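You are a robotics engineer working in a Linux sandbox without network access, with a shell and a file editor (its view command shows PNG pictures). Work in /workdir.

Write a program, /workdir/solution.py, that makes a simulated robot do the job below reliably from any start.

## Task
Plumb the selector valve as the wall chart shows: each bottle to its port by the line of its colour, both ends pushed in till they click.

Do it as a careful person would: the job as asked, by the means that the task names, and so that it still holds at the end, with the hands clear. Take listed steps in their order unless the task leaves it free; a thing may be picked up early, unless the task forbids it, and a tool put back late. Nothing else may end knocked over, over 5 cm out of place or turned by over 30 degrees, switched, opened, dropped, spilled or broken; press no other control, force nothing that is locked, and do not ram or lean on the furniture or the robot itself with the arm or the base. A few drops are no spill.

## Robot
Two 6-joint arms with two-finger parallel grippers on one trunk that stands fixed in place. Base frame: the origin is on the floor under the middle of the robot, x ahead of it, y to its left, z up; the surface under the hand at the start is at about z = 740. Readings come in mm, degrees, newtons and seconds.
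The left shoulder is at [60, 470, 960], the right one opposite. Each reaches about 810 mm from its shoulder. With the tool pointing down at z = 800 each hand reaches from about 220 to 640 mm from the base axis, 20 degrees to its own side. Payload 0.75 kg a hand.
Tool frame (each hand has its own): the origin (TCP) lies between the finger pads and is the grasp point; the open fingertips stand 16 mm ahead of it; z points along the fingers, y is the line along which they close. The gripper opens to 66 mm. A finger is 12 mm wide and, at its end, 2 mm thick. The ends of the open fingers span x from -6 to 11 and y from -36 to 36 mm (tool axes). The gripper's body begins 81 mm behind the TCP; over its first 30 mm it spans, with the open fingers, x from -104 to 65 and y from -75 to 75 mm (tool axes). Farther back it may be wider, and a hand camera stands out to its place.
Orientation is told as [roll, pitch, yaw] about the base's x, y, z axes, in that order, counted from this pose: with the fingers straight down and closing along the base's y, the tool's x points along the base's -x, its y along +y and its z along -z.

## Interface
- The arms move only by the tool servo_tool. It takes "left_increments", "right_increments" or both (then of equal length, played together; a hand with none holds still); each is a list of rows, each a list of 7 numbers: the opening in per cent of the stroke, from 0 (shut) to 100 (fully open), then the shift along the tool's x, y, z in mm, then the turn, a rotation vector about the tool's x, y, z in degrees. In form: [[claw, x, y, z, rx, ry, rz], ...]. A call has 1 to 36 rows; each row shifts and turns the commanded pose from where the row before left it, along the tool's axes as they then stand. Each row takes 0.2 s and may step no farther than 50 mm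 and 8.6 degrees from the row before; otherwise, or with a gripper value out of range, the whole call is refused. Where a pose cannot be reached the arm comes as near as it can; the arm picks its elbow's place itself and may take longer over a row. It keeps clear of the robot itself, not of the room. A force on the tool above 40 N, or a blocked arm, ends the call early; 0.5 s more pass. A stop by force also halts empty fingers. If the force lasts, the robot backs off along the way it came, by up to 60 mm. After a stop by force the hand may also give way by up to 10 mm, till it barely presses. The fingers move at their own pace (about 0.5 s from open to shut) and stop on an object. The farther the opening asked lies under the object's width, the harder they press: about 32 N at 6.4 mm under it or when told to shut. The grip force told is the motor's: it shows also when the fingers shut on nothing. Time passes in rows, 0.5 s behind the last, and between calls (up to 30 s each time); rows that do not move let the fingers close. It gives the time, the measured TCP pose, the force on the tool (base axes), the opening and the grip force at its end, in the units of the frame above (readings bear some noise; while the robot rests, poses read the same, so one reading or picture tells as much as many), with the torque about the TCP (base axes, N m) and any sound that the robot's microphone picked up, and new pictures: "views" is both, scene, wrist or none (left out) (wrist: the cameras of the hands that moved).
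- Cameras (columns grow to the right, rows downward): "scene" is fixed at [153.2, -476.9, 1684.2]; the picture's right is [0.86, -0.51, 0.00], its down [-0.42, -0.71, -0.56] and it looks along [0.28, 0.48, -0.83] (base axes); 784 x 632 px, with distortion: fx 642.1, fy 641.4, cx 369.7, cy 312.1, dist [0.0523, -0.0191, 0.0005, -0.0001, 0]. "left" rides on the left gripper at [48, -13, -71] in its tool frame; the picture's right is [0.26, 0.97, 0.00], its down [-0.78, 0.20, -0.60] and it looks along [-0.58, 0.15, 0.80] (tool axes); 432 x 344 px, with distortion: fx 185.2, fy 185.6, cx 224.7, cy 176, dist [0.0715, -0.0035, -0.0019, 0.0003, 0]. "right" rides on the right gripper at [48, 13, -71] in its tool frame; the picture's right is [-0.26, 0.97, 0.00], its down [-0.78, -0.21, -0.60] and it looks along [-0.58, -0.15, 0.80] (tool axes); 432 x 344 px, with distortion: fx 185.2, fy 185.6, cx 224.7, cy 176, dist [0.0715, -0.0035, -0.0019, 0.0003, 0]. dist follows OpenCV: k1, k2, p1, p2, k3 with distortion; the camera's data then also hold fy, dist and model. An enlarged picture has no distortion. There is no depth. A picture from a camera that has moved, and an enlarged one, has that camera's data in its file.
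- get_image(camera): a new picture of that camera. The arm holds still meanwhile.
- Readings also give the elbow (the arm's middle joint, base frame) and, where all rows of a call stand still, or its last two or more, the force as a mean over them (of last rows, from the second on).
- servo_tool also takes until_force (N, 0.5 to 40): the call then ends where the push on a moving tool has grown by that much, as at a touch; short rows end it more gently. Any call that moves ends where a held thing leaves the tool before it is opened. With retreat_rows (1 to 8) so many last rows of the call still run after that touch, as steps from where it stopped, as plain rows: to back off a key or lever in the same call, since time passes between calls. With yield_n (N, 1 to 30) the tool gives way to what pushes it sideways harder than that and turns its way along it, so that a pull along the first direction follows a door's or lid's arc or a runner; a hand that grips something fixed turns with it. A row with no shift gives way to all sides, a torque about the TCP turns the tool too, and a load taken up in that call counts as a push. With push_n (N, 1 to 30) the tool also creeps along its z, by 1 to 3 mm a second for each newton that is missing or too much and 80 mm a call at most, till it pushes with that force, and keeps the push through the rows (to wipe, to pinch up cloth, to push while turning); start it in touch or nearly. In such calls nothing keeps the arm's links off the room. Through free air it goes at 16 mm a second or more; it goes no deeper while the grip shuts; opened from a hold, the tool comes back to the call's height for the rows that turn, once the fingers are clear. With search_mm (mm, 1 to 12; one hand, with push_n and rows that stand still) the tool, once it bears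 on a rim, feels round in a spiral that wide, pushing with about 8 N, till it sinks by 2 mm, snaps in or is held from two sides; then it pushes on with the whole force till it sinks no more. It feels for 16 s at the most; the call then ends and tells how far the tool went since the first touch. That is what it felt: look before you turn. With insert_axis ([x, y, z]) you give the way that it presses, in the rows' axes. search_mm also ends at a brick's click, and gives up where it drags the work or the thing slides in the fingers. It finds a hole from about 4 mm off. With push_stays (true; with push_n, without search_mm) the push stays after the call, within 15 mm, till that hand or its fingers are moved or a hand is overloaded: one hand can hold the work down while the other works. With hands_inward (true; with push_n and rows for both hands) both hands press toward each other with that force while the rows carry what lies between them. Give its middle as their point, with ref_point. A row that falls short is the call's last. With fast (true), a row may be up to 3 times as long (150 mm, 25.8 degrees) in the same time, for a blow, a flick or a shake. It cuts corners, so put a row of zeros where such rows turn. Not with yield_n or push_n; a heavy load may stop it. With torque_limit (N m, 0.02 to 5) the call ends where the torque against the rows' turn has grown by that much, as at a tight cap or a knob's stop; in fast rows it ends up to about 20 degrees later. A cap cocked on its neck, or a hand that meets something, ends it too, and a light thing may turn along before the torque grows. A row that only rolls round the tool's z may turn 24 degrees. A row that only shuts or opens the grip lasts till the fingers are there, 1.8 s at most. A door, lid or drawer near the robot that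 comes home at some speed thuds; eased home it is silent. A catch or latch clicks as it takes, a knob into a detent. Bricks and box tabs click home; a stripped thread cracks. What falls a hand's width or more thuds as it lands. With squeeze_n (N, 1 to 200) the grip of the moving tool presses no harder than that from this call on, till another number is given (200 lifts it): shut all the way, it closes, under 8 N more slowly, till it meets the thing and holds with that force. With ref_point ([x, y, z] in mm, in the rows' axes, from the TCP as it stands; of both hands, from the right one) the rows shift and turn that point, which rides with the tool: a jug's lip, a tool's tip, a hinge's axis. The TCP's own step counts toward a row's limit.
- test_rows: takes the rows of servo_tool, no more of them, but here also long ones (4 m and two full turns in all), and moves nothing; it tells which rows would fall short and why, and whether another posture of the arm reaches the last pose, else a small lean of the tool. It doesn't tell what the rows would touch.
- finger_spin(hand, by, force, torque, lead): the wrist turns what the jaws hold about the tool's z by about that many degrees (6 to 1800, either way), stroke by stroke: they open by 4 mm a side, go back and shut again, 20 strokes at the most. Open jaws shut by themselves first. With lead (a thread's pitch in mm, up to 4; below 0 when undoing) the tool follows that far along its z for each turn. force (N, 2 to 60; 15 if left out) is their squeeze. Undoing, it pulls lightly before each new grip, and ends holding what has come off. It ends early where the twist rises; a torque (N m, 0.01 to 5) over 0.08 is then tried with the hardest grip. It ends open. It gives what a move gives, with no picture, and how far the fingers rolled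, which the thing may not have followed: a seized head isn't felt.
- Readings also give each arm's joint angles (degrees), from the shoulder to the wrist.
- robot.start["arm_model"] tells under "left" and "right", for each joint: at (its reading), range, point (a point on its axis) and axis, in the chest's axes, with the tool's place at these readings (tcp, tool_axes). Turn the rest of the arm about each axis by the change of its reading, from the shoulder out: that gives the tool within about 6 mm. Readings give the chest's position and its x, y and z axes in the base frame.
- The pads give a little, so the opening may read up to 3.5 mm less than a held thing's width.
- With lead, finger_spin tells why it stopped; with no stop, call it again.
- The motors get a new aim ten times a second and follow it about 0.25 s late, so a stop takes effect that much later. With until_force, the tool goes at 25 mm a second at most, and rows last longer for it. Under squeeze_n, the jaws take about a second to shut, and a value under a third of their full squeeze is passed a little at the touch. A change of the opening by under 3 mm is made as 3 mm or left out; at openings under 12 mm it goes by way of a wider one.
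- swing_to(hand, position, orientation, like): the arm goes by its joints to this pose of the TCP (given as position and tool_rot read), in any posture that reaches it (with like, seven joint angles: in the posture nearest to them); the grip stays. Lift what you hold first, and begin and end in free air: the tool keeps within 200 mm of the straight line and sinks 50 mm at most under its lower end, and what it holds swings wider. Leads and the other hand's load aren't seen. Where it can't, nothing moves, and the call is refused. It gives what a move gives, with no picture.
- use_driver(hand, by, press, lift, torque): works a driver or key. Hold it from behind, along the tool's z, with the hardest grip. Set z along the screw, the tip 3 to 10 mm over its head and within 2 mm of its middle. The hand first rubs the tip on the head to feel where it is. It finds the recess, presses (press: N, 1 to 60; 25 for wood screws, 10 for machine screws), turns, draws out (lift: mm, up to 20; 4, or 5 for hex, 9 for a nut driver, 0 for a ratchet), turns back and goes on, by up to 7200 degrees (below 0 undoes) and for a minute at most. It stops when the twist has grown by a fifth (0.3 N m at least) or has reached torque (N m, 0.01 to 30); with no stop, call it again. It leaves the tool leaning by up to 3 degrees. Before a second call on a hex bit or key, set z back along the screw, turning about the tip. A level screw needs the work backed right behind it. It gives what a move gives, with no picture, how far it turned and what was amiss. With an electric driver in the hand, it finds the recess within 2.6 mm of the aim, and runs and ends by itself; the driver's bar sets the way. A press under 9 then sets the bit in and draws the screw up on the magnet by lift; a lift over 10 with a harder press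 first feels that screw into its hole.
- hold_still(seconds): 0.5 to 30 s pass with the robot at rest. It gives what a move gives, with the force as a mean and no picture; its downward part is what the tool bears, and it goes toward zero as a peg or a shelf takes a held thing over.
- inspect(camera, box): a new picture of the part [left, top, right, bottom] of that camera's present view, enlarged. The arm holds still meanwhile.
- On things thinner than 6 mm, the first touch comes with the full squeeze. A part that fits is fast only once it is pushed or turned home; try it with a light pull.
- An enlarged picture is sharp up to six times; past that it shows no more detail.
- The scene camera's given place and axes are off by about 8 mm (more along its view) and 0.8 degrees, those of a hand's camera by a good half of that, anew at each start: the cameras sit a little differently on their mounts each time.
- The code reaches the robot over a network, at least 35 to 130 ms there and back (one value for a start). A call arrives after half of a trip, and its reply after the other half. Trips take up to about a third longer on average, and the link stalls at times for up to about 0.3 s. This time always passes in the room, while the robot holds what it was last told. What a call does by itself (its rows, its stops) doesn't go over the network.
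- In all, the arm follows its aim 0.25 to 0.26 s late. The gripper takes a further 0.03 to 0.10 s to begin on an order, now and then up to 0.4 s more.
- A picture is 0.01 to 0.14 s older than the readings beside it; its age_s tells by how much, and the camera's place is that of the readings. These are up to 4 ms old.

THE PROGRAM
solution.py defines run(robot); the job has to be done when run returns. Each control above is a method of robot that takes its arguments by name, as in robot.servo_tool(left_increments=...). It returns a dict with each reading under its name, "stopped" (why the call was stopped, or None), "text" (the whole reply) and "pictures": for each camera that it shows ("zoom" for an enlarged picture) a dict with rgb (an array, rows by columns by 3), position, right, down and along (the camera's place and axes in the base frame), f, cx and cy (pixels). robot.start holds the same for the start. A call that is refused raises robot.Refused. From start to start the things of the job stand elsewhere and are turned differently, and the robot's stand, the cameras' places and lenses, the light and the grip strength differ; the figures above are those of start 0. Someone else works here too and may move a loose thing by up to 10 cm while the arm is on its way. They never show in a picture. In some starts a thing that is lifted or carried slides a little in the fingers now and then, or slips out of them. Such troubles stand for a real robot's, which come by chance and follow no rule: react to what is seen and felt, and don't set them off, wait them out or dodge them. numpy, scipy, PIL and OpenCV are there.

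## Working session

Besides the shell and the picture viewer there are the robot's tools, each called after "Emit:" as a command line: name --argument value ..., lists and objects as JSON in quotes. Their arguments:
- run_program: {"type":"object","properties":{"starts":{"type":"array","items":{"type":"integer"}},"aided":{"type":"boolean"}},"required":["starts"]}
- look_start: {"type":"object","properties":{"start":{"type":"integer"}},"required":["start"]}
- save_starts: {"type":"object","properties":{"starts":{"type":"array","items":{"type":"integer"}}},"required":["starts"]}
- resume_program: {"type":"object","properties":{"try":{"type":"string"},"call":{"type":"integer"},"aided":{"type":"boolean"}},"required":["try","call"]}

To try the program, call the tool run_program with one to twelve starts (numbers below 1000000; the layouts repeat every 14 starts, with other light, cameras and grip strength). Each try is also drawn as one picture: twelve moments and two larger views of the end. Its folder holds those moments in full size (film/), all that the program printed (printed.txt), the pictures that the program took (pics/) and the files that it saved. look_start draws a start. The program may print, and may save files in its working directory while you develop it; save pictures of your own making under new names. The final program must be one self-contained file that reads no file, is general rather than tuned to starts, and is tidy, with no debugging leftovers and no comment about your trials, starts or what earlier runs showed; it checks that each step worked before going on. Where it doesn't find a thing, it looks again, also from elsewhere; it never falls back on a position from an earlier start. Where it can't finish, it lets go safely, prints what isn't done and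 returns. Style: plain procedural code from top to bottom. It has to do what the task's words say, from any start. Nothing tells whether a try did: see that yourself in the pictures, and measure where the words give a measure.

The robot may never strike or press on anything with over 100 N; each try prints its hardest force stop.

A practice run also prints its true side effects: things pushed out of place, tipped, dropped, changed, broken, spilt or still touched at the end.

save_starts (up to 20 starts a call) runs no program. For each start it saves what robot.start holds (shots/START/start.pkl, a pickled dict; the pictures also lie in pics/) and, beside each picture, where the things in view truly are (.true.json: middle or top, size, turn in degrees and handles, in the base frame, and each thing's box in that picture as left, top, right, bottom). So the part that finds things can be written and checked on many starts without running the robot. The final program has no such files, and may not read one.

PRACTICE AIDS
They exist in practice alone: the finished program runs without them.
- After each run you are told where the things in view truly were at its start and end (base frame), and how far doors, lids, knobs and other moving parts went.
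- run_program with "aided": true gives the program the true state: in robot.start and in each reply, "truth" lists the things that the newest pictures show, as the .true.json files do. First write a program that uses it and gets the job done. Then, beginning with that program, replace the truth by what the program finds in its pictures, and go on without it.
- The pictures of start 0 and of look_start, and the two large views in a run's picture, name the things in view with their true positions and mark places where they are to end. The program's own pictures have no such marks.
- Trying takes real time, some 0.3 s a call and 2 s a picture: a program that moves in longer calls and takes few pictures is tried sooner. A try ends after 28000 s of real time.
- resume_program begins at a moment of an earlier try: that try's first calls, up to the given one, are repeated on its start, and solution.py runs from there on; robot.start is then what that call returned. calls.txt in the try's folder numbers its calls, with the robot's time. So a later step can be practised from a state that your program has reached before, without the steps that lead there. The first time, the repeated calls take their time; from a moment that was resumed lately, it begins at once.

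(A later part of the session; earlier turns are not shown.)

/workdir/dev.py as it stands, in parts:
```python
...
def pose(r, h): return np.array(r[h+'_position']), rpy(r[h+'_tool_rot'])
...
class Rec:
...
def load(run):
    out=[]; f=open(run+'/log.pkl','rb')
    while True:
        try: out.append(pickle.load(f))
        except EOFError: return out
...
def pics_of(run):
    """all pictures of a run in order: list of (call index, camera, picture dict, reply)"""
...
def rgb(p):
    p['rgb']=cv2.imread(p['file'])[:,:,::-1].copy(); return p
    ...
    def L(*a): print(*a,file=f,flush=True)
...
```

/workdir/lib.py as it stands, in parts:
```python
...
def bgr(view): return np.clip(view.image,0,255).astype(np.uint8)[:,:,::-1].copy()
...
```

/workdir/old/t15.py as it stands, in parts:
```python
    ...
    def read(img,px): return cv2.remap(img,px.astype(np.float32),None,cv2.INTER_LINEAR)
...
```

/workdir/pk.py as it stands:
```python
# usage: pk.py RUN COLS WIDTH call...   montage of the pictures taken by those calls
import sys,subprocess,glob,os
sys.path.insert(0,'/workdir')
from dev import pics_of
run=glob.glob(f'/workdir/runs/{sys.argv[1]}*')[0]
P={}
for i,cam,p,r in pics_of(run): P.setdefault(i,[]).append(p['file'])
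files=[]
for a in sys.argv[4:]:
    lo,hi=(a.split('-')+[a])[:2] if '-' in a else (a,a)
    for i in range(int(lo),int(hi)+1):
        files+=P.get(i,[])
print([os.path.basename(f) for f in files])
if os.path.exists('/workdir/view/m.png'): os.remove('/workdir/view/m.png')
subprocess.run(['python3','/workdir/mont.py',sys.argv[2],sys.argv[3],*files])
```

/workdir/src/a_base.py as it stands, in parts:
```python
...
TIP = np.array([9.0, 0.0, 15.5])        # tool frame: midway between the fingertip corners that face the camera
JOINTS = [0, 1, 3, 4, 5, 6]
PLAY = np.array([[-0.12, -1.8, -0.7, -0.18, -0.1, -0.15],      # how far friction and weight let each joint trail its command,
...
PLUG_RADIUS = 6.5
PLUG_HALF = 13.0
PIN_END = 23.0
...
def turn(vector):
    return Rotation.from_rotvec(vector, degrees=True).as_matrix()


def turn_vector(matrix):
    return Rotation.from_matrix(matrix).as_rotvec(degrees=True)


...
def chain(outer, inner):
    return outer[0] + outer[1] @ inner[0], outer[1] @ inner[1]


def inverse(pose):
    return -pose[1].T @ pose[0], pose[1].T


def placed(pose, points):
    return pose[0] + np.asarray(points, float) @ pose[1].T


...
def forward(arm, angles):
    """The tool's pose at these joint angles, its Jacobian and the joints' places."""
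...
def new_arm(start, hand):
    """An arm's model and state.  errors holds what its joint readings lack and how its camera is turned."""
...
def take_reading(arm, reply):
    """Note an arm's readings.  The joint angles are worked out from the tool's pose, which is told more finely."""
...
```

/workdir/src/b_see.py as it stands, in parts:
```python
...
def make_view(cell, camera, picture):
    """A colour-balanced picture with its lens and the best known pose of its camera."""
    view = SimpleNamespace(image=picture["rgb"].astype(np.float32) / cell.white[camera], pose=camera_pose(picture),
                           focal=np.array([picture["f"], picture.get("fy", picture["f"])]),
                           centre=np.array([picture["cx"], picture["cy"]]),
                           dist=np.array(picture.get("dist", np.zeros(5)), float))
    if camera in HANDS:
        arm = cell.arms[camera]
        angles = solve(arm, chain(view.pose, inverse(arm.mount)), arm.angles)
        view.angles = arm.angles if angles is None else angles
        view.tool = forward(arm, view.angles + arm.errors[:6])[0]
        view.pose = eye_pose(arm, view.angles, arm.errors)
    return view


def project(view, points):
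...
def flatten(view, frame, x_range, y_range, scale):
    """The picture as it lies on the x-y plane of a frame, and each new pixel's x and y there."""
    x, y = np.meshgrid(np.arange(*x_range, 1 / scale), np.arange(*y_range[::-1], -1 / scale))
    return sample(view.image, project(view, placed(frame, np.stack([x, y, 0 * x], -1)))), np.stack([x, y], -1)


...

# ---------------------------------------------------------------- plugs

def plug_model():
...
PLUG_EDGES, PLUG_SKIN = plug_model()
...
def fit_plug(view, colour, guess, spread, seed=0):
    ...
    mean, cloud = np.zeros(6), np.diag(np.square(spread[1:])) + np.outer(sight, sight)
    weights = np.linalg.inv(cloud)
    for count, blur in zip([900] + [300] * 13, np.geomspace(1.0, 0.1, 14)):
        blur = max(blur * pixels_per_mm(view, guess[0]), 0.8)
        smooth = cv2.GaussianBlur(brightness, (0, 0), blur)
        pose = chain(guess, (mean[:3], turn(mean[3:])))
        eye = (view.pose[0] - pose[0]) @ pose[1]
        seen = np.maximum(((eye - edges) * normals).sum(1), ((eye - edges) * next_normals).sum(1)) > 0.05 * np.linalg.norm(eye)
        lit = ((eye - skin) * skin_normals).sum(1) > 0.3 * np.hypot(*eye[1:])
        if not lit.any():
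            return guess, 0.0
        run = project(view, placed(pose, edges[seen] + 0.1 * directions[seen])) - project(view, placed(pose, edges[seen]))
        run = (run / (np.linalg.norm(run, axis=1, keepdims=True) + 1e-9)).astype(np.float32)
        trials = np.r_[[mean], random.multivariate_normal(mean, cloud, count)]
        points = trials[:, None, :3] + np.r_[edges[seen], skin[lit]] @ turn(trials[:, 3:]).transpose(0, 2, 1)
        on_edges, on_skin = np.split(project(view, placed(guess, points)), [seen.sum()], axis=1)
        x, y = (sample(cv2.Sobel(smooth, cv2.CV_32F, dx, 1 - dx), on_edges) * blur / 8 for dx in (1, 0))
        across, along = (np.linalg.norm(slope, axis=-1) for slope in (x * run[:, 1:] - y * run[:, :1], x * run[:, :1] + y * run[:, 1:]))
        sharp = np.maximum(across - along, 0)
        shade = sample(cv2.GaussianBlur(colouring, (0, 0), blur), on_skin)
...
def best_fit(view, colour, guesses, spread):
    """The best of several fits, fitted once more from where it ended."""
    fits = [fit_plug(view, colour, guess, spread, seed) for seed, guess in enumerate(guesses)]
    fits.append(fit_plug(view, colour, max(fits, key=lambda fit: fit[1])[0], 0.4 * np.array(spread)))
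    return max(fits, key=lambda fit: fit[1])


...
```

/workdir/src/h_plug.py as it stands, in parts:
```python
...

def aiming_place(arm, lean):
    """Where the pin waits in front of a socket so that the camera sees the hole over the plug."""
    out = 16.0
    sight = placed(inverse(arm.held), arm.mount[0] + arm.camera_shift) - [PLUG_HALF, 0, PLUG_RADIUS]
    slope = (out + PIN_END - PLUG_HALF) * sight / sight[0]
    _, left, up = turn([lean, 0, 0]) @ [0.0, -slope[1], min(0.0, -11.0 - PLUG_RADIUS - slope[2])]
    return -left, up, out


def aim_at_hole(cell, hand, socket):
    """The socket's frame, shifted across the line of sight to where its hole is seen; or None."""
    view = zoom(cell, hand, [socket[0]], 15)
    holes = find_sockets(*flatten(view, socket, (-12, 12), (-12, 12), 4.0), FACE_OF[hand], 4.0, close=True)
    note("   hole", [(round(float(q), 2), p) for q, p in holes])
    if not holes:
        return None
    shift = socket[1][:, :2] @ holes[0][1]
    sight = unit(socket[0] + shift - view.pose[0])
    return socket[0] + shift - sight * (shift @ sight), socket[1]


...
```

```bash
cd /workdir && cat > tmp1.py <<'E'
import sys; sys.path.insert(0,'/workdir')
from lib import *
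import glob
seen=set()
for run in sorted(glob.glob('runs/*'),reverse=True):
    k=run.split('start')[-1]
    if k in seen or not os.path.exists(run+'/log.pkl'): continue
    try: s=load(run)[0][2]
    except Exception: continue
    if 'arm_model' not in s: continue
    seen.add(k)
    out=[]
    for h in HANDS:
        a=new_arm(s,h); out.append((a.mount[0].round(1), a.mount[1][:,2].round(2), round(s['pictures'][h]['f'])))
    print(k.rjust(7),*out[0],'|',*out[1])
E
python tmp1.py; ls shots | tr '\n' ' '
```

```text
     35 [ 48.1 -12.5 -70.1] [-0.58  0.15  0.8 ] 185 | [ 47.7  12.  -71.1] [-0.58 -0.15  0.8 ] 185
     29 [ 47.9 -12.8 -69.8] [-0.58  0.15  0.8 ] 185 | [ 49.   12.9 -71.3] [-0.58 -0.15  0.8 ] 185
     26 [ 48.  -12.7 -70.2] [-0.58  0.15  0.8 ] 185 | [ 47.8  11.9 -71.6] [-0.58 -0.15  0.8 ] 185
     23 [ 48.  -13.  -70.2] [-0.58  0.15  0.8 ] 185 | [ 48.6  13.1 -71.4] [-0.58 -0.15  0.8 ] 185
     22 [ 48.3 -12.7 -70. ] [-0.58  0.15  0.8 ] 185 | [ 47.4  13.1 -71.4] [-0.58 -0.15  0.8 ] 185
     21 [ 48.3 -12.5 -70.1] [-0.58  0.15  0.8 ] 185 | [ 47.5  12.5 -71.4] [-0.58 -0.15  0.8 ] 185
     15 [ 48.1 -13.  -70.4] [-0.58  0.15  0.8 ] 185 | [ 47.9  13.2 -71. ] [-0.58 -0.15  0.8 ] 185
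 890126 [ 48.1 -12.6 -70.1] [-0.58  0.15  0.8 ] 185 | [ 48.1  13.1 -71.1] [-0.58 -0.15  0.8 ] 185
 789012 [ 48.  -12.9 -70. ] [-0.58  0.15  0.8 ] 185 | [ 48.   13.  -71.1] [-0.58 -0.15  0.8 ] 185
 678905 [ 48.  -12.7 -69.8] [-0.58  0.15  0.8 ] 185 | [ 47.3  13.  -71.2] [-0.58 -0.15  0.8 ] 185
 567893 [ 47.8 -13.  -69.7] [-0.58  0.15  0.8 ] 185 | [ 48.5  13.6 -71.4] [-0.58 -0.15  0.8 ] 185
 456791 [ 48.1 -12.8 -70.1] [-0.58  0.15  0.8 ] 185 | [ 48.6  12.  -71.1] [-0.58 -0.15  0.8 ] 185
 345680 [ 48.  -12.8 -70.1] [-0.58  0.15  0.8 ] 185 | [ 48.6  13.4 -71.1] [-0.58 -0.15  0.8 ] 185
 234567 [ 48.  -12.8 -70. ] [-0.58  0.15  0.8 ] 185 | [ 47.3  12.9 -71.1] [-0.58 -0.15  0.8 ] 185
 100001 [ 47.4 -12.2 -70. ] [-0.58  0.15  0.8 ] 185 | [ 48.7  12.7 -71.3] [-0.58 -0.15  0.8 ] 185
     30 [ 48.1 -13.1 -69.9] [-0.58  0.15  0.8 ] 185 | [ 48.3  13.1 -71.3] [-0.58 -0.15  0.8 ] 185
     24 [ 48.2 -12.8 -70.1] [-0.58  0.15  0.8 ] 185 | [ 47.9  13.  -71. ] [-0.58 -0.15  0.8 ] 185
     20 [ 47.8 -12.8 -69.8] [-0.58  0.15  0.8 ] 185 | [ 48.6  12.9 -71.5] [-0.58 -0.15  0.8 ] 185
     19 [ 48.1 -12.8 -70.4] [-0.58  0.15  0.8 ] 185 | [ 48.7  12.9 -71.2] [-0.58 -0.15  0.8 ] 185
     18 [ 47.8 -12.9 -70. ] [-0.58  0.15  0.8 ] 185 | [ 48.7  13.3 -71.4] [-0.58 -0.15  0.8 ] 185
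     14 [ 48.1 -12.7 -69.7] [-0.58  0.15  0.8 ] 185 | [ 47.4  12.2 -71.1] [-0.58 -0.15  0.8 ] 185
0 1 10 11 12 13 2 3 4 5 6 7 8 9 Traceback (most recent call last):
  File "/workdir/tmp1.py", line 14, in <module>
    a=new_arm(s,h); out.append((a.mount[0].round(1), a.mount[1][:,2].round(2), round(s['pictures'][h]['f'])))
  File "/workdir/src/a_base.py", line 157, in new_arm
    arm.mount = chain(inverse(arm.aim), camera_pose(start["pictures"][hand]))
                                                    ~~~~~~~~~~~~~~~~~^^^^^^
KeyError: 'left'
```

```bash
cd /workdir && python pk.py 041_start26 4 400 87 88 91 124 && cp view/m.png view/m1.png && python pk.py 041_start29 4 400 91 100 184 89
```

```text
['104_zoom.png', '105_zoom.png', '109_zoom.png', '147_zoom.png']
['109_zoom.png', '119_zoom.png', '214_zoom.png', '106_zoom.png']
```

View /workdir/view/m1.png

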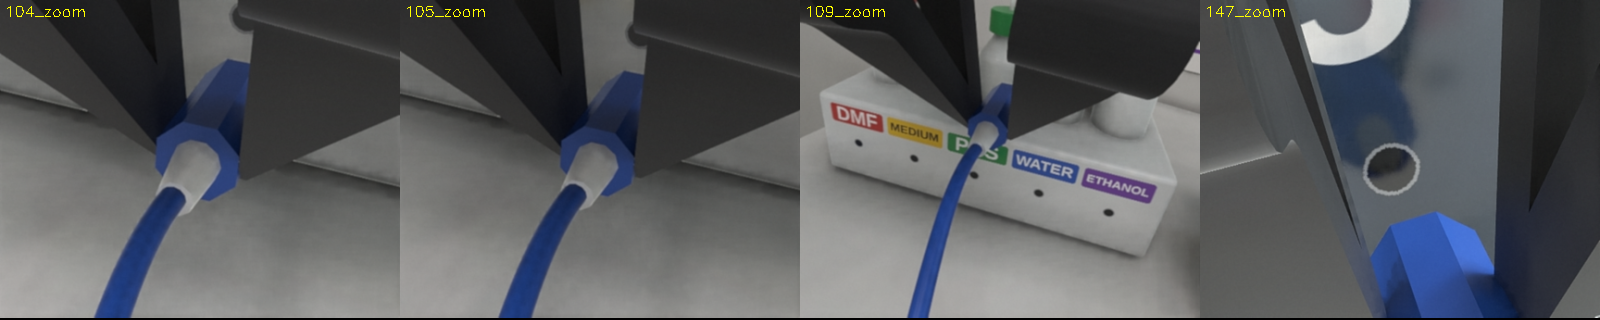

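View /workdir/view/m.png

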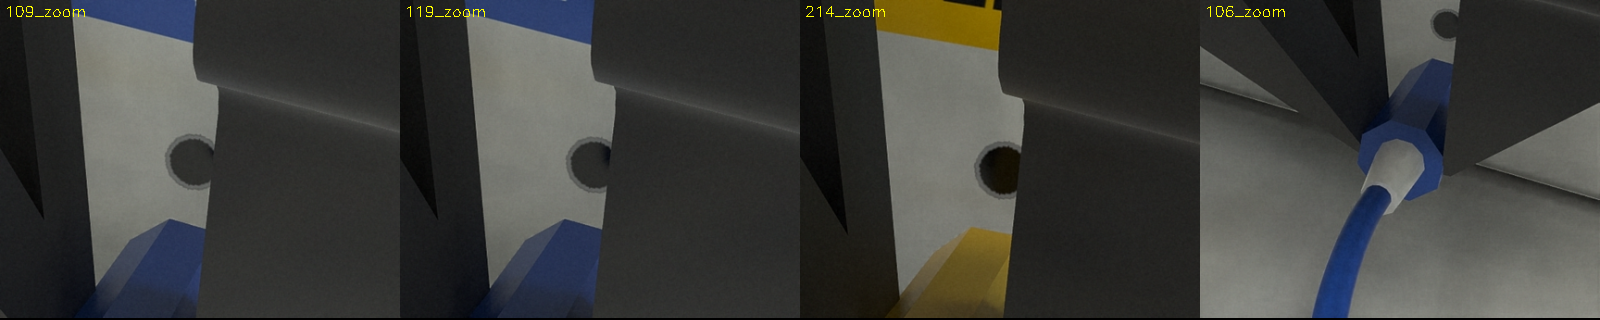

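```bash
cd /workdir && cat > tmp1.py <<'E'
import sys; sys.path.insert(0,'/workdir')
from lib import *
import glob,re
seen=set()
for run in sorted(glob.glob('runs/*'),reverse=True):
    k=run.split('start')[-1]
    ck=glob.glob(run+'/ck_ready*')
    if k in seen or not ck: continue
    seen.add(k)
    d=pickle.load(open(ck[0],'rb'))[0]
    txt=open(run+'/out.txt').read()
    out=[]
    for h in HANDS:
        a=d['arms'][h]
        q=[float(m) for m in re.findall(r'held %s .*\] ([\d.]+) [\d.]+\n'%h,txt)]
        out+=[(a.mount[0]+a.camera_shift).round(1), round(np.median(q),2) if q else 0]
    print(run[5:].ljust(16),*out, txt.count('hole []'))
E
python tmp1.py
```

```text
041_start35      [ 48.6 -12.1 -71.9] 1.63 [ 44.2  10.8 -63.9] 1.69 0
041_start29      [ 50.  -19.6 -71.8] 1.42 [ 42.3   6.9 -63.1] 1.74 18
041_start26      [ 50.5 -20.3 -75.6] 1.41 [ 53.6  12.9 -79.3] 1.73 21
040_start23      [ 49.1 -11.3 -66.9] 1.64 [ 36.7   8.1 -63.4] 1.69 0
040_start22      [ 54.4 -15.2 -77.3] 1.55 [ 49.9  13.8 -70.4] 1.66 0
040_start21      [ 52.7 -13.2 -71.8] 1.56 [ 44.8  15.  -68.9] 1.65 0
040_start15      [ 48.7  -6.5 -64.5] 1.66 [ 45.4  11.6 -71. ] 1.72 0
039_start890126  [ 45.  -12.4 -74.4] 1.66 [ 50.3  16.3 -76.3] 1.62 0
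039_start789012  [ 47.3 -11.9 -67.1] 1.7 [ 48.9  14.  -74.9] 1.68 0
039_start678905  [ 52.7 -12.4 -72.4] 1.66 [ 46.1  16.9 -78.6] 1.61 0
039_start567893  [ 51.6 -10.2 -72.4] 1.67 [ 50.2  10.8 -68. ] 1.7 0
039_start456791  [ 47.8  -4.9 -72.4] 1.75 [ 52.4   8.6 -71.8] 1.7 0
039_start345680  [ 44.6 -10.5 -75.7] 1.72 [ 54.7  12.2 -78.5] 1.7 0
039_start234567  [ 50.3 -11.6 -69.5] 1.65 [ 54.3  13.1 -72. ] 1.69 0
039_start100001  [ 56.3 -11.1 -69.8] 1.64 [ 37.8  12.9 -63.7] 1.68 0
038_start30      [ 49.8 -11.1 -69. ] 1.61 [ 46.1   8.8 -72.5] 1.74 0
038_start24      [ 49.1 -13.9 -74.1] 1.64 [ 44.6  15.  -69.5] 1.68 0
038_start20      [ 47.7  -9.8 -64.4] 1.68 [ 47.7   8.1 -75.7] 1.74 0
038_start19      [ 53.4 -12.9 -78.3] 1.67 [ 43.5   9.3 -68.8] 1.74 0
038_start18      [ 43.1 -12.9 -60.9] 1.6 [ 56.   10.  -75.8] 1.69 0
038_start14      [ 50.5 -12.4 -71.3] 1.64 [ 49.1  13.4 -69.6] 1.69 0
031_start9       [ 46.3  -9.4 -76.2] 1.69 [ 46.4  14.5 -75.1] 1.69 0
031_start16      [ 46.1 -13.8 -66.4] 1.65 [ 54.2  13.7 -76.5] 1.71 0
031_start13      [ 52.2 -12.7 -67.6] 1.69 [ 44.3  10.9 -64.7] 1.71 0
031_start12      [ 45.7 -12.9 -70.4] 1.68 [ 50.5   9.3 -67.3] 1.69 0
031_start11      [ 45.3 -11.5 -68.5] 1.66 [ 52.4  15.8 -73.7] 1.66 0
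031_start10      [ 42.5 -13.  -68.1] 1.67 [ 44.6  14.5 -70. ] 1.69 0
030_start7       [ 45.9  -9.2 -70.4] 1.7 [ 48.2  12.6 -67.2] 1.69 0
030_start6       [ 47.2  -8.5 -63.5] 1.67 [ 50.4  13.1 -73.7] 1.72 0
030_start5       [ 50.8 -14.  -72.3] 1.59 [ 53.2  10.8 -74. ] 1.73 0
030_start3       [ 37.6  -6.5 -60.7] 1.71 [ 50.2  18.4 -76.7] 1.6 0
030_start1       [ 50.  -14.3 -67.6] 1.53 [ 57.9  10.4 -75.2] 1.7 0
030_start0       [ 47.7  -5.7 -67.9] 1.7 [ 40.8   8.9 -68.1] 1.73 0
028_start8       [ 54.1 -11.5 -72.9] 1.64 [ 48.2  14.4 -69.2] 1.66 0
028_start4       [ 52.5 -13.1 -69. ] 1.64 [ 44.7   8.3 -74. ] 1.74 0
028_start2       [ 51.2 -12.7 -75.8] 1.64 [ 49.3  17.6 -68. ] 1.49 0
```

```bash
cd /workdir && cat > tmp2.py <<'E'
import sys; sys.path.insert(0,'/workdir')
from lib import *
import glob,re
def cell_at(run):
    d,st,extra,n=pickle.load(open(glob.glob(run+'/ck_ready*')[0],'rb'))
    return SimpleNamespace(**d)
tiles=[]
for run,calls in (('runs/041_start26',(89,87,91)),('runs/041_start29',(91,89,93))):
    cell=cell_at(run)
    for i,cam,p,r in pics_of(run):
        if i in calls:
            h='left'; arm=cell.arms[h]; take_reading(arm,r)
            view=make_view(cell,h,rgb(p))
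            s=-1
            fr=chain(view.tool,(np.array([0,s*(arm.gap/2),0]),np.array([[1,0,0],[0,0,-1],[0,1,0.]])))
            im,grid=flatten(view,fr,(-20,45),(-60,25),6.0)
            im=np.clip(im*1.8,0,255).astype(np.uint8)[:,:,::-1].copy()
            for x in range(-20,45,10):
                cv2.line(im,((x+20)*6,0),((x+20)*6,600),(0,160,0),1); cv2.putText(im,str(x),((x+20)*6+2,12),0,0.4,(0,255,255))
            for z in range(-60,25,10):
                cv2.line(im,(0,(25-z)*6),(600,(25-z)*6),(0,160,0),1); cv2.putText(im,str(z),(2,(25-z)*6-2),0,0.4,(0,255,255))
            tiles.append(im)
cv2.imwrite('view/m.png',np.vstack([np.hstack(tiles[:3]),np.hstack(tiles[3:6])]))
E
python tmp2.py
```

```text
(no output)
```

View /workdir/view/m.png

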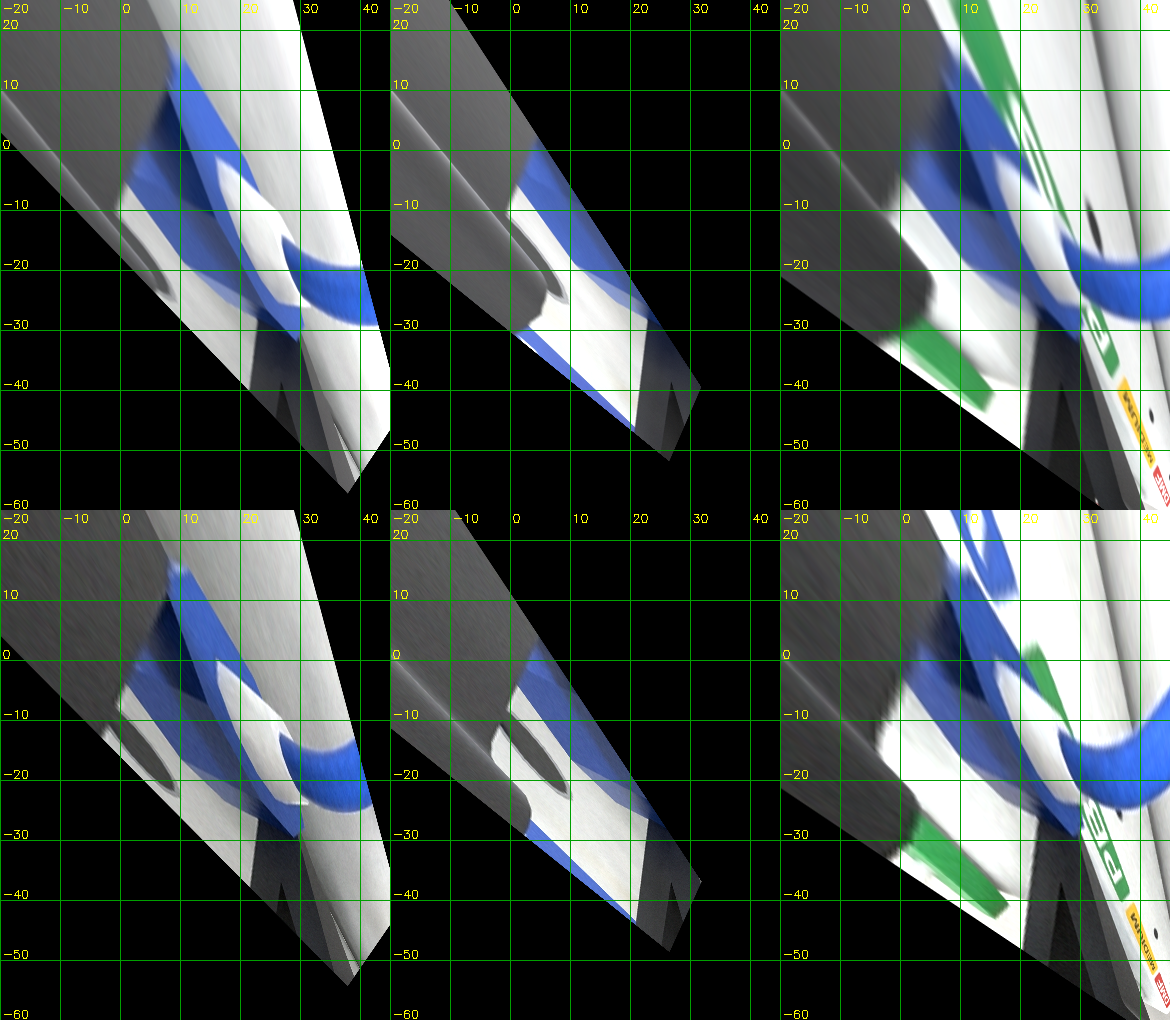

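```bash
cd /workdir && grep -E "push|jab|hole" runs/041_start26/out.txt | sed -n 18,110p | cut -c1-90 | paste - - | column -t -s $'\t' | cut -c1-170
```

```text
bash: column: command not found
```

```bash
cd /workdir && cat > tmp3.py <<'E'
import glob,re,numpy as np,collections
T=collections.defaultdict(list)
for f in sorted(glob.glob('runs/03[89]*/out.txt')+glob.glob('runs/04[01]*/out.txt')):
    cur=[];hole=None;hand=None
    for l in open(f):
        if ' insert ' in l: hand=l.split()[-1]
        if 'hole' in l: hole='[]' not in l; cur=[]
        m=re.search(r'push ([\d.]+) \[(.*?)\] \[(.*?)\]',l)
        if m: cur.append((float(m[1]),float(m[2].split()[2]),float(m[3].split()[2])))
        if ' jab ' in l:
            ok='X' not in l
            for F,z,fz in (cur[:-1] if ok else cur): T[(hand,ok,F)].append((z,fz))
for k in sorted(T):
    a=np.array(T[k]); print(k,len(a),np.percentile(a[:,0],[0,5,50,95,100]).round(1),np.percentile(a[:,1],[5,50,95]).round(1))
E
python tmp3.py
```

```text
('left', False, 0.0) 29 [-1.3 -1.   1.4  3.5  6. ] [0.4 3.5 5.6]
('left', False, 2.0) 29 [-4.2 -2.9 -1.   1.9  3.8] [ 2.2  5.3 11.4]
('left', False, 3.5) 28 [-5.9 -4.7 -1.7  1.4  1.8] [ 4.1  9.4 16.5]
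('left', False, 5.0) 24 [-9.  -5.7 -1.4  1.5  1.8] [ 3.6 10.4 15.1]
('left', False, 6.5) 23 [-13.6  -7.   -1.7   1.4   1.6] [ 5.1 10.7 19.2]
('left', False, 8.0) 22 [-8.8 -7.3 -2.   1.1  1.5] [ 6.3 12.4 18.1]
('left', False, 9.5) 22 [-10.7  -9.7  -3.4   0.9   1.2] [ 7.4 13.2 20.1]
('left', False, 11.0) 22 [-17.  -16.2  -6.   -2.   -1.8] [ 2.8  9.6 14.5]
('left', False, 12.5) 20 [-17.6 -17.2  -7.4  -3.2  -2. ] [ 4.4 10.3 13.3]
('left', False, 14.0) 17 [-17.2 -17.   -9.5  -5.   -2.4] [ 2.6  7.2 13.8]
('left', False, 16.0) 9 [-16.4 -15.9 -11.3  -6.2  -3.7] [ 3.4 13.  16.3]
('left', False, 18.0) 5 [-20.3 -20.3 -14.8  -8.   -6.5] [ 6.5 10.1 15.8]
('left', False, 21.0) 1 [-19.8 -19.8 -19.8 -19.8 -19.8] [5.3 5.3 5.3]
('left', True, 0.0) 108 [0.1 0.8 1.9 3.7 4.6] [-2.3  3.2  7.3]
('left', True, 2.0) 108 [-2.2 -1.3  0.4  2.7  4.4] [2.2 6.2 9.6]
('left', True, 3.5) 108 [-3.6 -2.7 -1.1  1.4  2.5] [ 3.2  9.3 13.6]
('left', True, 5.0) 108 [-5.5 -4.1 -2.3  0.6  1.5] [ 4.8 11.2 14.5]
('left', True, 6.5) 105 [-7.8 -5.3 -3.3 -0.2  1. ] [ 7.3 13.3 16.7]
('left', True, 8.0) 76 [-6.9 -6.  -3.4 -1.  -0.5] [ 6.2 12.7 18.2]
('left', True, 9.5) 54 [-7.9 -7.  -3.6 -1.2 -0.8] [ 2.2 11.4 17.1]
('left', True, 11.0) 24 [-7.9 -7.5 -4.2 -2.  -1.8] [ 0.6  8.7 13.4]
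('left', True, 12.5) 14 [-10.2  -8.4  -4.9  -2.5  -2.4] [ 4.4  9.5 12.2]
('left', True, 14.0) 3 [-7.  -6.8 -5.2 -2.7 -2.5] [ 7.   8.4 10.8]
('right', True, 0.0) 105 [-0.2  0.5  2.1  3.5  5.7] [-1.3  4.1  8.2]
('right', True, 2.0) 105 [-1.7 -1.   0.5  3.   5.5] [ 1.6  7.4 11. ]
('right', True, 3.5) 105 [-3.  -2.6 -1.   2.2  3.9] [ 3.9 10.5 14. ]
('right', True, 5.0) 105 [-4.  -3.6 -2.2  1.6  3.2] [ 6.  12.4 16.2]
('right', True, 6.5) 101 [-7.3 -4.8 -3.1 -0.   2.3] [ 6.8 13.9 18.2]
('right', True, 8.0) 71 [-7.2 -5.8 -3.3 -1.   2.3] [ 7.5 14.2 19.9]
('right', True, 9.5) 41 [-5.9 -5.6 -3.3 -1.6  2.2] [ 8.3 14.7 18.8]
('right', True, 11.0) 9 [-6.9 -6.  -2.7 -1.8 -1.7] [ 3.3 11.4 12.6]
('right', True, 12.5) 4 [-8.6 -7.9 -3.2 -2.4 -2.4] [ 3.  12.6 17.2]
('right', True, 14.0) 2 [-9.3 -9.  -6.1 -3.2 -2.9] [2.3 4.8 7.4]
('right', True, 16.0) 1 [-3. -3. -3. -3. -3.] [9.1 9.1 9.1]
('right', True, 18.0) 1 [-3.2 -3.2 -3.2 -3.2 -3.2] [11.4 11.4 11.4]
```

```bash
cd /workdir && mkdir -p old/src6 && cp src/*.py old/src6/ && sed -n 128,165p src/b_see.py && python - <<'E'
import re
p='src/b_see.py'; s=open(p).read()
s=s.replace('''        view.tool = forward(arm, view.angles + arm.errors[:6])[0]
''','''        view.tool, view.gap = forward(arm, view.angles + arm.errors[:6])[0], arm.gap
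''')
s=s.replace('''# ---------------------------------------------------------------- plugs
''','''def past_fingers(view, points):
    """Which of these points a hand's camera sees past the finger that is nearer to it."""
    eye, points = (placed(inverse(view.tool), places) for places in (view.pose[0], points))
    share = (np.sign(eye[1]) * view.gap / 2 - eye[1]) / (points[:, 1] - eye[1])
    x, _, z = (eye + share[:, None] * (points - eye) - TIP).T
    return (share < 0) | (share > 1) | (z > 0) | (np.abs(x - 0.41 * z + 8) > 8.5)


# ---------------------------------------------------------------- plugs
''')
s=s.replace('''        lit = ((eye - skin) * skin_normals).sum(1) > 0.3 * np.hypot(*eye[1:])
        if not lit.any():
''','''        lit = ((eye - skin) * skin_normals).sum(1) > 0.3 * np.hypot(*eye[1:])
        seen, lit = seen & past_fingers(view, placed(pose, edges)), lit & past_fingers(view, placed(pose, skin))
        if min(seen.sum(), lit.sum()) < 10:
''')
open(p,'w').write(s)
E
cat > tmp4.py <<'E'
import sys; sys.path.insert(0,'/workdir')
import lib
from lib import *
import glob,re
from multiprocessing import Pool
def job(run):
    d=pickle.load(open(glob.glob(run+'/ck_ready*')[0],'rb'))[0]; cell=SimpleNamespace(**d)
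    lines={}; colour=None
    for l in open(run+'/out.txt'):
        m=re.match(r'(\d+) (\w+) (pick|insert)',l)
        if m: colour=m[2]
        m=re.match(r'(\d+)    held (\w+) \[(.*?)\] \[(.*?)\] ([\d.]+)',l)
        if m: lines[int(m[1])]=(m[2],colour,np.array(m[3].split(),float),np.array(m[4].split(),float),float(m[5]))
    out=[];tiles=[]
    for i,cam,p,r in pics_of(run):
        if i in lines and i<int(sys.argv[1]):
            h,colour,pos,rv,q=lines[i]; arm=cell.arms[h]; take_reading(arm,r); view=make_view(cell,h,rgb(p))
            g=chain(view.tool,(pos+[1,0,-1],turn([0,-150,0])))
            plug,q2=best_fit(view,colour,[g,g],HELD_SPREAD); L=chain(inverse(view.tool),plug)
            out.append(f'{run[5:]} {i} {h} {colour} old {pos} {rv} {q} new {L[0]} {turn_vector(L[1])} {q2:.2f}')
            if h=='left':
                im=bgr(view); P,T,N1,N2=PLUG_EDGES; eye=(view.pose[0]-plug[0])@plug[1]
                seen=(np.maximum(((eye-P)*N1).sum(1),((eye-P)*N2).sum(1))>0)
                for pt,ok in zip(project(view,placed(plug,P[seen])),past_fingers(view,placed(plug,P[seen]))): cv2.circle(im,tuple(int(x) for x in pt),2,(0,255,0) if ok else (0,0,255),-1)
                tiles.append(cv2.resize(im,(400,320)))
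    return out,tiles
with Pool(4) as P: R=P.map(job,['runs/041_start26','runs/041_start29'])
for o,t in R: print('\n'.join(o))
cv2.imwrite('view/m.png',np.vstack([np.hstack(t[1::4][:4]) for o,t in R]))
E
python tmp4.py 215
```

```text
                                   ((PLUG_HALF, PLUG_RADIUS), (-PLUG_HALF, PLUG_RADIUS), (-PLUG_HALF, 3.8), (COLLAR_END, 2.0))]
        cone = unit(flat - 0.18 * ahead)
        for (a, b), normals, count in ((front, (flat, ahead), 4), (back, (flat, -ahead), 4), (neck, (cone, cone), 3),
                                       (tail, (cone, cone), 2), ((front[1], back[1]), (flat, next_flat), 8)):
            edges += [[a + (b - a) * share, unit(b - a), *normals] for share in (np.arange(count) + 0.5) / count]
        skin += [[x * ahead + radius * flat, flat, np.full(3, coloured)] for x, radius, coloured in
                 ((11, 6.5, 1), (4, 6.5, 1), (-4, 6.5, 1), (-11, 6.5, 1), (-16, 3.3, 0), (-20, 2.5, 0), (-27, 2, 1))]
    return np.array(edges).transpose(1, 0, 2), np.array(skin).transpose(1, 0, 2)


PLUG_EDGES, PLUG_SKIN = plug_model()


def tint(image, colour):
    """How surely each pixel shows a line's colour, from 0 to 1."""
    hue, saturation, value = cv2.split(cv2.cvtColor(cv2.GaussianBlur(image, (0, 0), 0.7), cv2.COLOR_RGB2HSV))
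    off = np.abs((hue - HUES[colour] + 180) % 360 - 180)
    return np.clip((25 - off) / 10, 0, 1) * np.clip((saturation * value / (value + 10) - 0.12) / 0.2, 0, 1)


def fit_plug(view, colour, guess, spread, seed=0):
    """Fit a plug's edges and colours to a view by narrowing down a cloud of poses.

    spread tells how far the guess may be off: along the line of sight, then along and about the plug's axes.
    Gives the pose and how well it fits, from 0 to 2.
    """
    random = np.random.default_rng(seed)
    (edges, directions, normals, next_normals), (skin, skin_normals, coloured) = PLUG_EDGES, PLUG_SKIN
    brightness, colouring = np.sqrt(view.image + 4), tint(view.image, colour)
    sight = np.r_[unit((guess[0] - view.pose[0]) @ guess[1]), 0, 0, 0] * spread[0]
    mean, cloud = np.zeros(6), np.diag(np.square(spread[1:])) + np.outer(sight, sight)
    weights = np.linalg.inv(cloud)
    for count, blur in zip([900] + [300] * 13, np.geomspace(1.0, 0.1, 14)):
        blur = max(blur * pixels_per_mm(view, guess[0]), 0.8)
        smooth = cv2.GaussianBlur(brightness, (0, 0), blur)
        pose = chain(guess, (mean[:3], turn(mean[3:])))
        eye = (view.pose[0] - pose[0]) @ pose[1]
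        seen = np.maximum(((eye - edges) * normals).sum(1), ((eye - edges) * next_normals).sum(1)) > 0.05 * np.linalg.norm(eye)
041_start26 78 left blue old [ 0.53 -0.09 15.9 ] [  -1.08 -148.45   -2.96] 1.41 new [-0.11 -0.16 15.7 ] [  -0.99 -148.5    -3.  ] 1.53
041_start26 79 left blue old [ 0.47 -0.04 16.14] [  -1.06 -148.25   -0.86] 1.41 new [-0.84  0.04 16.48] [  -0.08 -149.51   -1.33] 1.52
041_start26 80 right blue old [ 1.25  0.95 16.82] [  -0.12 -150.54   -8.49] 1.77 new [ 1.85  0.12 15.77] [  -0.31 -150.74   -7.82] 1.76
041_start26 83 left blue old [ 0.21 -0.29 15.61] [  -0.49 -149.83    0.01] 1.39 new [-0.22  0.01 15.64] [  -0.53 -149.68    0.31] 1.51
041_start26 84 left blue old [ 0.02 -0.58 15.27] [   0.2  -150.49   -0.09] 1.42 new [-0.37 -0.08 15.61] [   0.17 -150.49    0.11] 1.53
041_start26 87 left blue old [-0.46  0.22 16.48] [   0.38 -150.47    0.21] 1.43 new [-0.82  0.1  16.42] [   0.23 -150.48    0.28] 1.53
041_start26 88 left blue old [-0.31 -0.01 15.98] [   0.3  -150.41   -0.18] 1.42 new [-0.56  0.01 16.01] [   0.11 -150.42   -0.13] 1.53
041_start26 92 left blue old [-0.38  0.1  16.23] [   0.07 -150.37   -0.95] 1.41 new [-0.72  0.04 16.22] [  -0.04 -150.43   -0.83] 1.53
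041_start26 93 left blue old [-0.61  0.23 16.67] [  -0.09 -150.59   -1.31] 1.42 new [-1.07  0.15 16.74] [  -0.1  -150.61   -0.99] 1.53
041_start26 96 left blue old [-0.67  0.09 16.29] [   0.26 -150.63   -0.56] 1.42 new [-0.84  0.04 16.25] [   0.24 -150.7    -0.46] 1.54
041_start26 97 left blue old [-0.55  0.04 16.16] [   0.21 -150.41   -0.3 ] 1.41 new [-0.54 -0.03 15.92] [   0.31 -150.4    -0.13] 1.53
041_start26 120 right blue old [ 1.68  0.16 15.48] [  -1.03 -150.83   -8.48] 1.76 new [ 2.16  0.17 15.21] [  -0.91 -150.89   -7.58] 1.76
041_start26 123 right blue old [ 1.59  0.28 16.5 ] [  -0.85 -150.69   -9.3 ] 1.75 new [ 1.59  0.09 16.09] [  -0.65 -150.94   -6.41] 1.72
041_start26 173 left yellow old [-0.1   0.37 14.64] [  -1.03 -150.66   -0.75] 1.49 new [-0.12  0.33 14.08] [  -0.61 -150.98   -0.77] 1.62
041_start26 174 left yellow old [ 0.12  0.32 14.58] [  -1.11 -150.33   -0.13] 1.5 new [ 0.13  0.33 13.91] [  -0.83 -150.56   -0.31] 1.61
041_start26 175 right yellow old [ 0.12  1.27 12.23] [  -0.37 -150.63    0.83] 1.73 new [ 1.05  0.21 13.07] [  -0.45 -150.66    0.82] 1.73
041_start26 178 left yellow old [ 0.05  0.68 14.89] [  -2.25 -150.48   -0.97] 1.5 new [-0.04  0.3  14.01] [  -1.47 -150.82   -0.81] 1.62
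041_start26 181 left yellow old [ 0.35  0.27 14.17] [  -1.34 -150.34   -0.89] 1.48 new [ 0.18  0.23 13.7 ] [  -0.75 -150.59   -0.44] 1.60
041_start26 182 left yellow old [ 1.35  1.29 16.06] [  -5.94 -142.04    2.82] 1.49 new [ 0.11  0.29 13.97] [  -0.73 -150.38   -0.68] 1.61
041_start26 186 left yellow old [ 1.75  1.64 15.33] [  -5.88 -144.2     2.88] 1.45 new [ 0.28  0.23 13.61] [  -1.2  -150.6    -0.48] 1.57
041_start26 187 left yellow old [ 2.11  1.69 15.37] [  -6.13 -142.51    2.33] 1.47 new [ 0.52  0.35 13.65] [  -1.74 -149.69    1.34] 1.60
041_start26 190 left yellow old [ 1.96  1.28 15.32] [  -6.28 -142.78    1.24] 1.44 new [ 0.01  0.28 13.92] [  -0.62 -150.72   -0.82] 1.57
041_start26 191 left yellow old [ 2.03  1.27 15.46] [  -6.06 -142.16    2.56] 1.46 new [ 0.08  0.25 13.9 ] [  -0.55 -150.59   -1.31] 1.58
041_start26 211 left yellow old [ 0.97  1.41 13.83] [  -4.64 -158.36    3.93] 1.44 new [ 1.42  0.01 10.99] [  -0.42 -161.48    1.3 ] 1.64
041_start26 212 left yellow old [ 1.29  0.28 11.4 ] [  -0.98 -161.43    2.17] 1.53 new [ 1.49 -0.15 10.72] [  -0.02 -161.87    0.26] 1.64
041_start29 80 left blue old [-0.05 -0.07 16.29] [   0.27 -150.56    3.68] 1.44 new [-0.4   0.03 16.37] [   0.3  -150.31    2.93] 1.54
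041_start29 81 left blue old [-0.26  0.16 16.73] [   0.13 -149.94    7.31] 1.47 new [-0.3  -0.15 16.11] [   0.83 -150.44    5.34] 1.63
041_start29 82 right blue old [ 1.02 -0.77 12.97] [   1.37 -150.15   -0.3 ] 1.74 new [ 1.95  0.08 12.66] [   1.28 -150.04   -0.95] 1.74
041_start29 85 left blue old [-0.21  0.24 16.7 ] [  -0.33 -149.91    6.43] 1.41 new [-0.57  0.21 16.83] [   0.05 -150.13    5.7 ] 1.51
041_start29 86 left blue old [-0.06  0.14 16.37] [   0.2  -150.26    6.38] 1.41 new [-0.65  0.28 16.95] [   0.13 -150.17    6.08] 1.52
041_start29 89 left blue old [ 0.06  0.29 17.19] [   0.07 -149.8     7.55] 1.41 new [-0.26  0.12 16.47] [   0.24 -149.78    5.62] 1.52
041_start29 90 left blue old [-0.09  0.27 17.41] [   0.4  -149.68    7.66] 1.44 new [-0.31  0.13 16.6 ] [   0.62 -149.99    5.92] 1.53
041_start29 94 left blue old [-0.03  0.39 16.72] [   0.11 -150.27    5.6 ] 1.39 new [-0.69  0.28 17.14] [  -0.1  -150.2     5.17] 1.50
041_start29 95 left blue old [-0.15  0.67 16.87] [  -0.27 -149.86    7.  ] 1.38 new [-0.78  0.23 17.05] [  -0.24 -150.75    4.51] 1.48
041_start29 98 left blue old [-0.22  0.14 16.65] [   0.44 -149.72    6.78] 1.42 new [-0.22  0.14 16.5 ] [   0.26 -149.5     6.08] 1.54
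041_start29 99 left blue old [-0.17 -0.08 16.27] [   0.3  -150.07    5.55] 1.43 new [-0.35  0.12 16.5 ] [   0.29 -150.01    5.14] 1.55
041_start29 122 right blue old [ 0.83  0.17 13.22] [   0.05 -150.57   -1.34] 1.75 new [ 1.41  0.07 13.31] [  -0.03 -150.67   -1.23] 1.75
041_start29 125 right blue old [ 1.14  0.14 13.18] [  -0.17 -150.29   -1.02] 1.74 new [ 1.48  0.1  13.22] [  -0.17 -150.28   -0.91] 1.74
041_start29 173 left yellow old [-0.32 -0.1  15.46] [  -0.37 -149.8     0.68] 1.5 new [-0.87  0.12 15.66] [  -0.35 -149.7     0.77] 1.61
041_start29 174 left yellow old [-0.39  0.78 17.27] [  -3.36 -146.22    2.41] 1.52 new [-1.3   0.28 16.33] [  -0.26 -149.84    0.96] 1.63
041_start29 175 right yellow old [ 2.25 -0.96 13.71] [   0.08 -149.7    -1.48] 1.77 new [ 2.81  0.03 14.2 ] [   0.19 -149.85   -1.51] 1.77
041_start29 178 left yellow old [-0.97  1.29 17.61] [  -4.36 -145.96    1.97] 1.42 new [-1.25  0.29 16.14] [  -0.96 -150.05    0.59] 1.56
041_start29 179 left yellow old [-1.05  2.02 19.35] [  -6.5  -142.24    3.14] 1.45 new [-0.9   0.3  15.97] [  -1.29 -149.35    1.61] 1.56
041_start29 182 left yellow old [-0.69  1.82 18.41] [  -6.76 -142.15    3.2 ] 1.47 new [-1.3   0.44 16.46] [  -1.29 -149.53    1.54] 1.57
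041_start29 183 left yellow old [-0.87  1.81 18.64] [  -6.23 -142.24    3.22] 1.44 new [-1.39  0.44 16.47] [  -1.05 -149.94    1.41] 1.57
041_start29 187 left yellow old [-0.62  1.65 18.96] [  -5.81 -141.66    4.34] 1.46 new [-0.94  0.19 15.73] [  -0.97 -149.56    1.11] 1.58
041_start29 188 left yellow old [-1.13  1.68 19.15] [  -6.28 -142.24    3.73] 1.45 new [-1.24  0.16 15.93] [  -0.47 -150.51    0.58] 1.58
041_start29 191 left yellow old [ 0.4   1.31 17.93] [  -6.59 -142.55    3.11] 1.4 new [-0.96  0.25 15.89] [  -1.09 -149.35    1.23] 1.55
041_start29 192 left yellow old [-0.37  1.4  18.74] [  -6.59 -143.      1.85] 1.42 new [-0.78  0.11 15.58] [  -0.8  -149.3     1.12] 1.57
041_start29 213 left yellow old [ 0.41  1.82 18.38] [  -7.33 -144.98    3.28] 1.4 new [-0.43  0.13 14.2 ] [  -0.03 -156.84    0.9 ] 1.61
041_start29 214 left yellow old [ 0.89  1.28 16.93] [  -7.07 -145.54    3.18] 1.45 new [-0.18 -0.07 13.76] [   0.26 -156.8     0.31] 1.63
```

View /workdir/view/m.png

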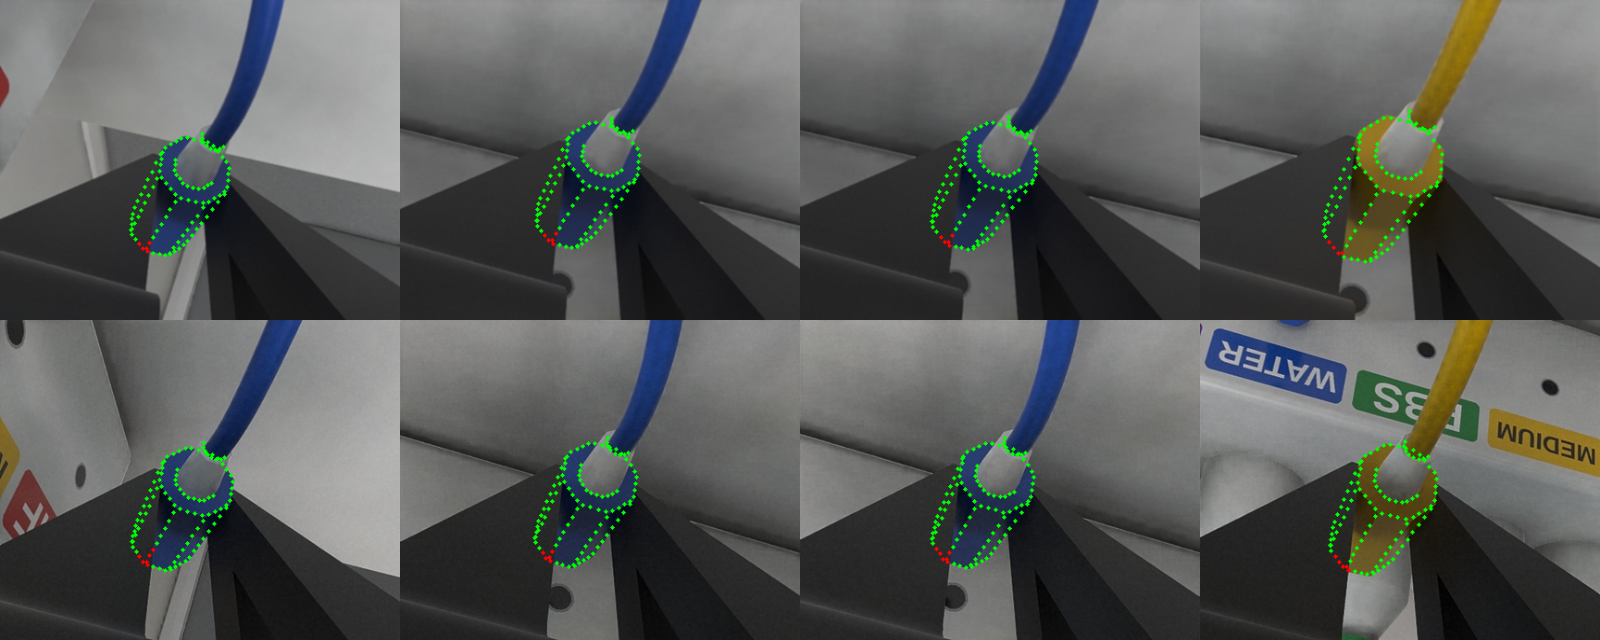

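```bash
cd /workdir && python - <<'E'
p='src/b_see.py'; s=open(p).read()
a=s.index('def past_fingers'); b=s.index('# ---------------------------------------------------------------- plugs')
s=s[:a]+'''def past_finger(view, points):
    """Which of these points a hand's camera sees when it has to look past a finger to see between the two."""
    eye, points = (placed(inverse(view.tool), places) for places in (view.pose[0], points))
    beside = abs(eye[1]) - view.gap / 2
    share = beside / np.maximum((eye[1] - points[:, 1]) * np.sign(eye[1]), 1e-3)
    x, _, z = (eye + share[:, None] * (points - eye) - TIP).T
    return (beside < 0) | (share > 1.15) | (z > 0) | (x > 0.5 + FINGER_SLANT * z)


'''+s[b:]
s=s.replace('past_fingers(','past_finger(')
open(p,'w').write(s)
p='src/a_base.py'; s=open(p).read()
s=s.replace('''JOINTS = [0''','''FINGER_SLANT = 0.41                     # of a finger's edge that faces the camera, x over z
PEEPHOLE = np.array([0.0, 0.0, -12.0])  # the middle of the gap through which the camera looks over a held plug
JOINTS = [0''')
open(p,'w').write(s)
p='src/h_plug.py'; s=open(p).read()
a=s.index('def aiming_place'); b=s.index('def aim_at_hole')
s=s[:a]+'''def aiming_place(arm, lean, aside):
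    """Where the pin waits in front of a socket so that the camera sees the hole over the plug and between the fingers."""
    out = 16.0
    eye, peephole = placed(inverse(arm.held), [arm.mount[0] + arm.camera_shift, PEEPHOLE])
    through, over = (eye + (point - eye) * (PIN_END + out - eye[0]) / (point - eye)[0] for point in (peephole, [PLUG_HALF, 0, PLUG_RADIUS]))
    _, left, up = turn([lean, 0, 0]) @ [0.0, -through[1], min(0.0, -11.0 - over[2])]
    return aside - left, up, out


'''+s[b:]
open(p,'w').write(s)
E
python tmp4.py 215 | grep left | cut -c1-20,75-200 | awk 'NR%2==0'
```

```text
multiprocessing.pool.RemoteTraceback: 
"""
Traceback (most recent call last):
  File "/workdir/tmp4.py", line 24, in job
    for pt,ok in zip(project(view,placed(plug,P[seen])),past_fingers(view,placed(plug,P[seen]))): cv2.circle(im,tuple(int(x) for x in pt),2,(0,255,0) if ok else (0,0,255),-1)
                                                        ^^^^^^^^^^^^
NameError: name 'past_fingers' is not defined. Did you mean: 'past_finger'?
"""

The above exception was the direct cause of the following exception:

Traceback (most recent call last):
  File "/workdir/tmp4.py", line 27, in <module>
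    with Pool(4) as P: R=P.map(job,['runs/041_start26','runs/041_start29'])
                         ~~~~~^^^^^^^^^^^^^^^^^^^^^^^^^^^^^^^^^^^^^^^^^^^^^
NameError: name 'past_fingers' is not defined
```

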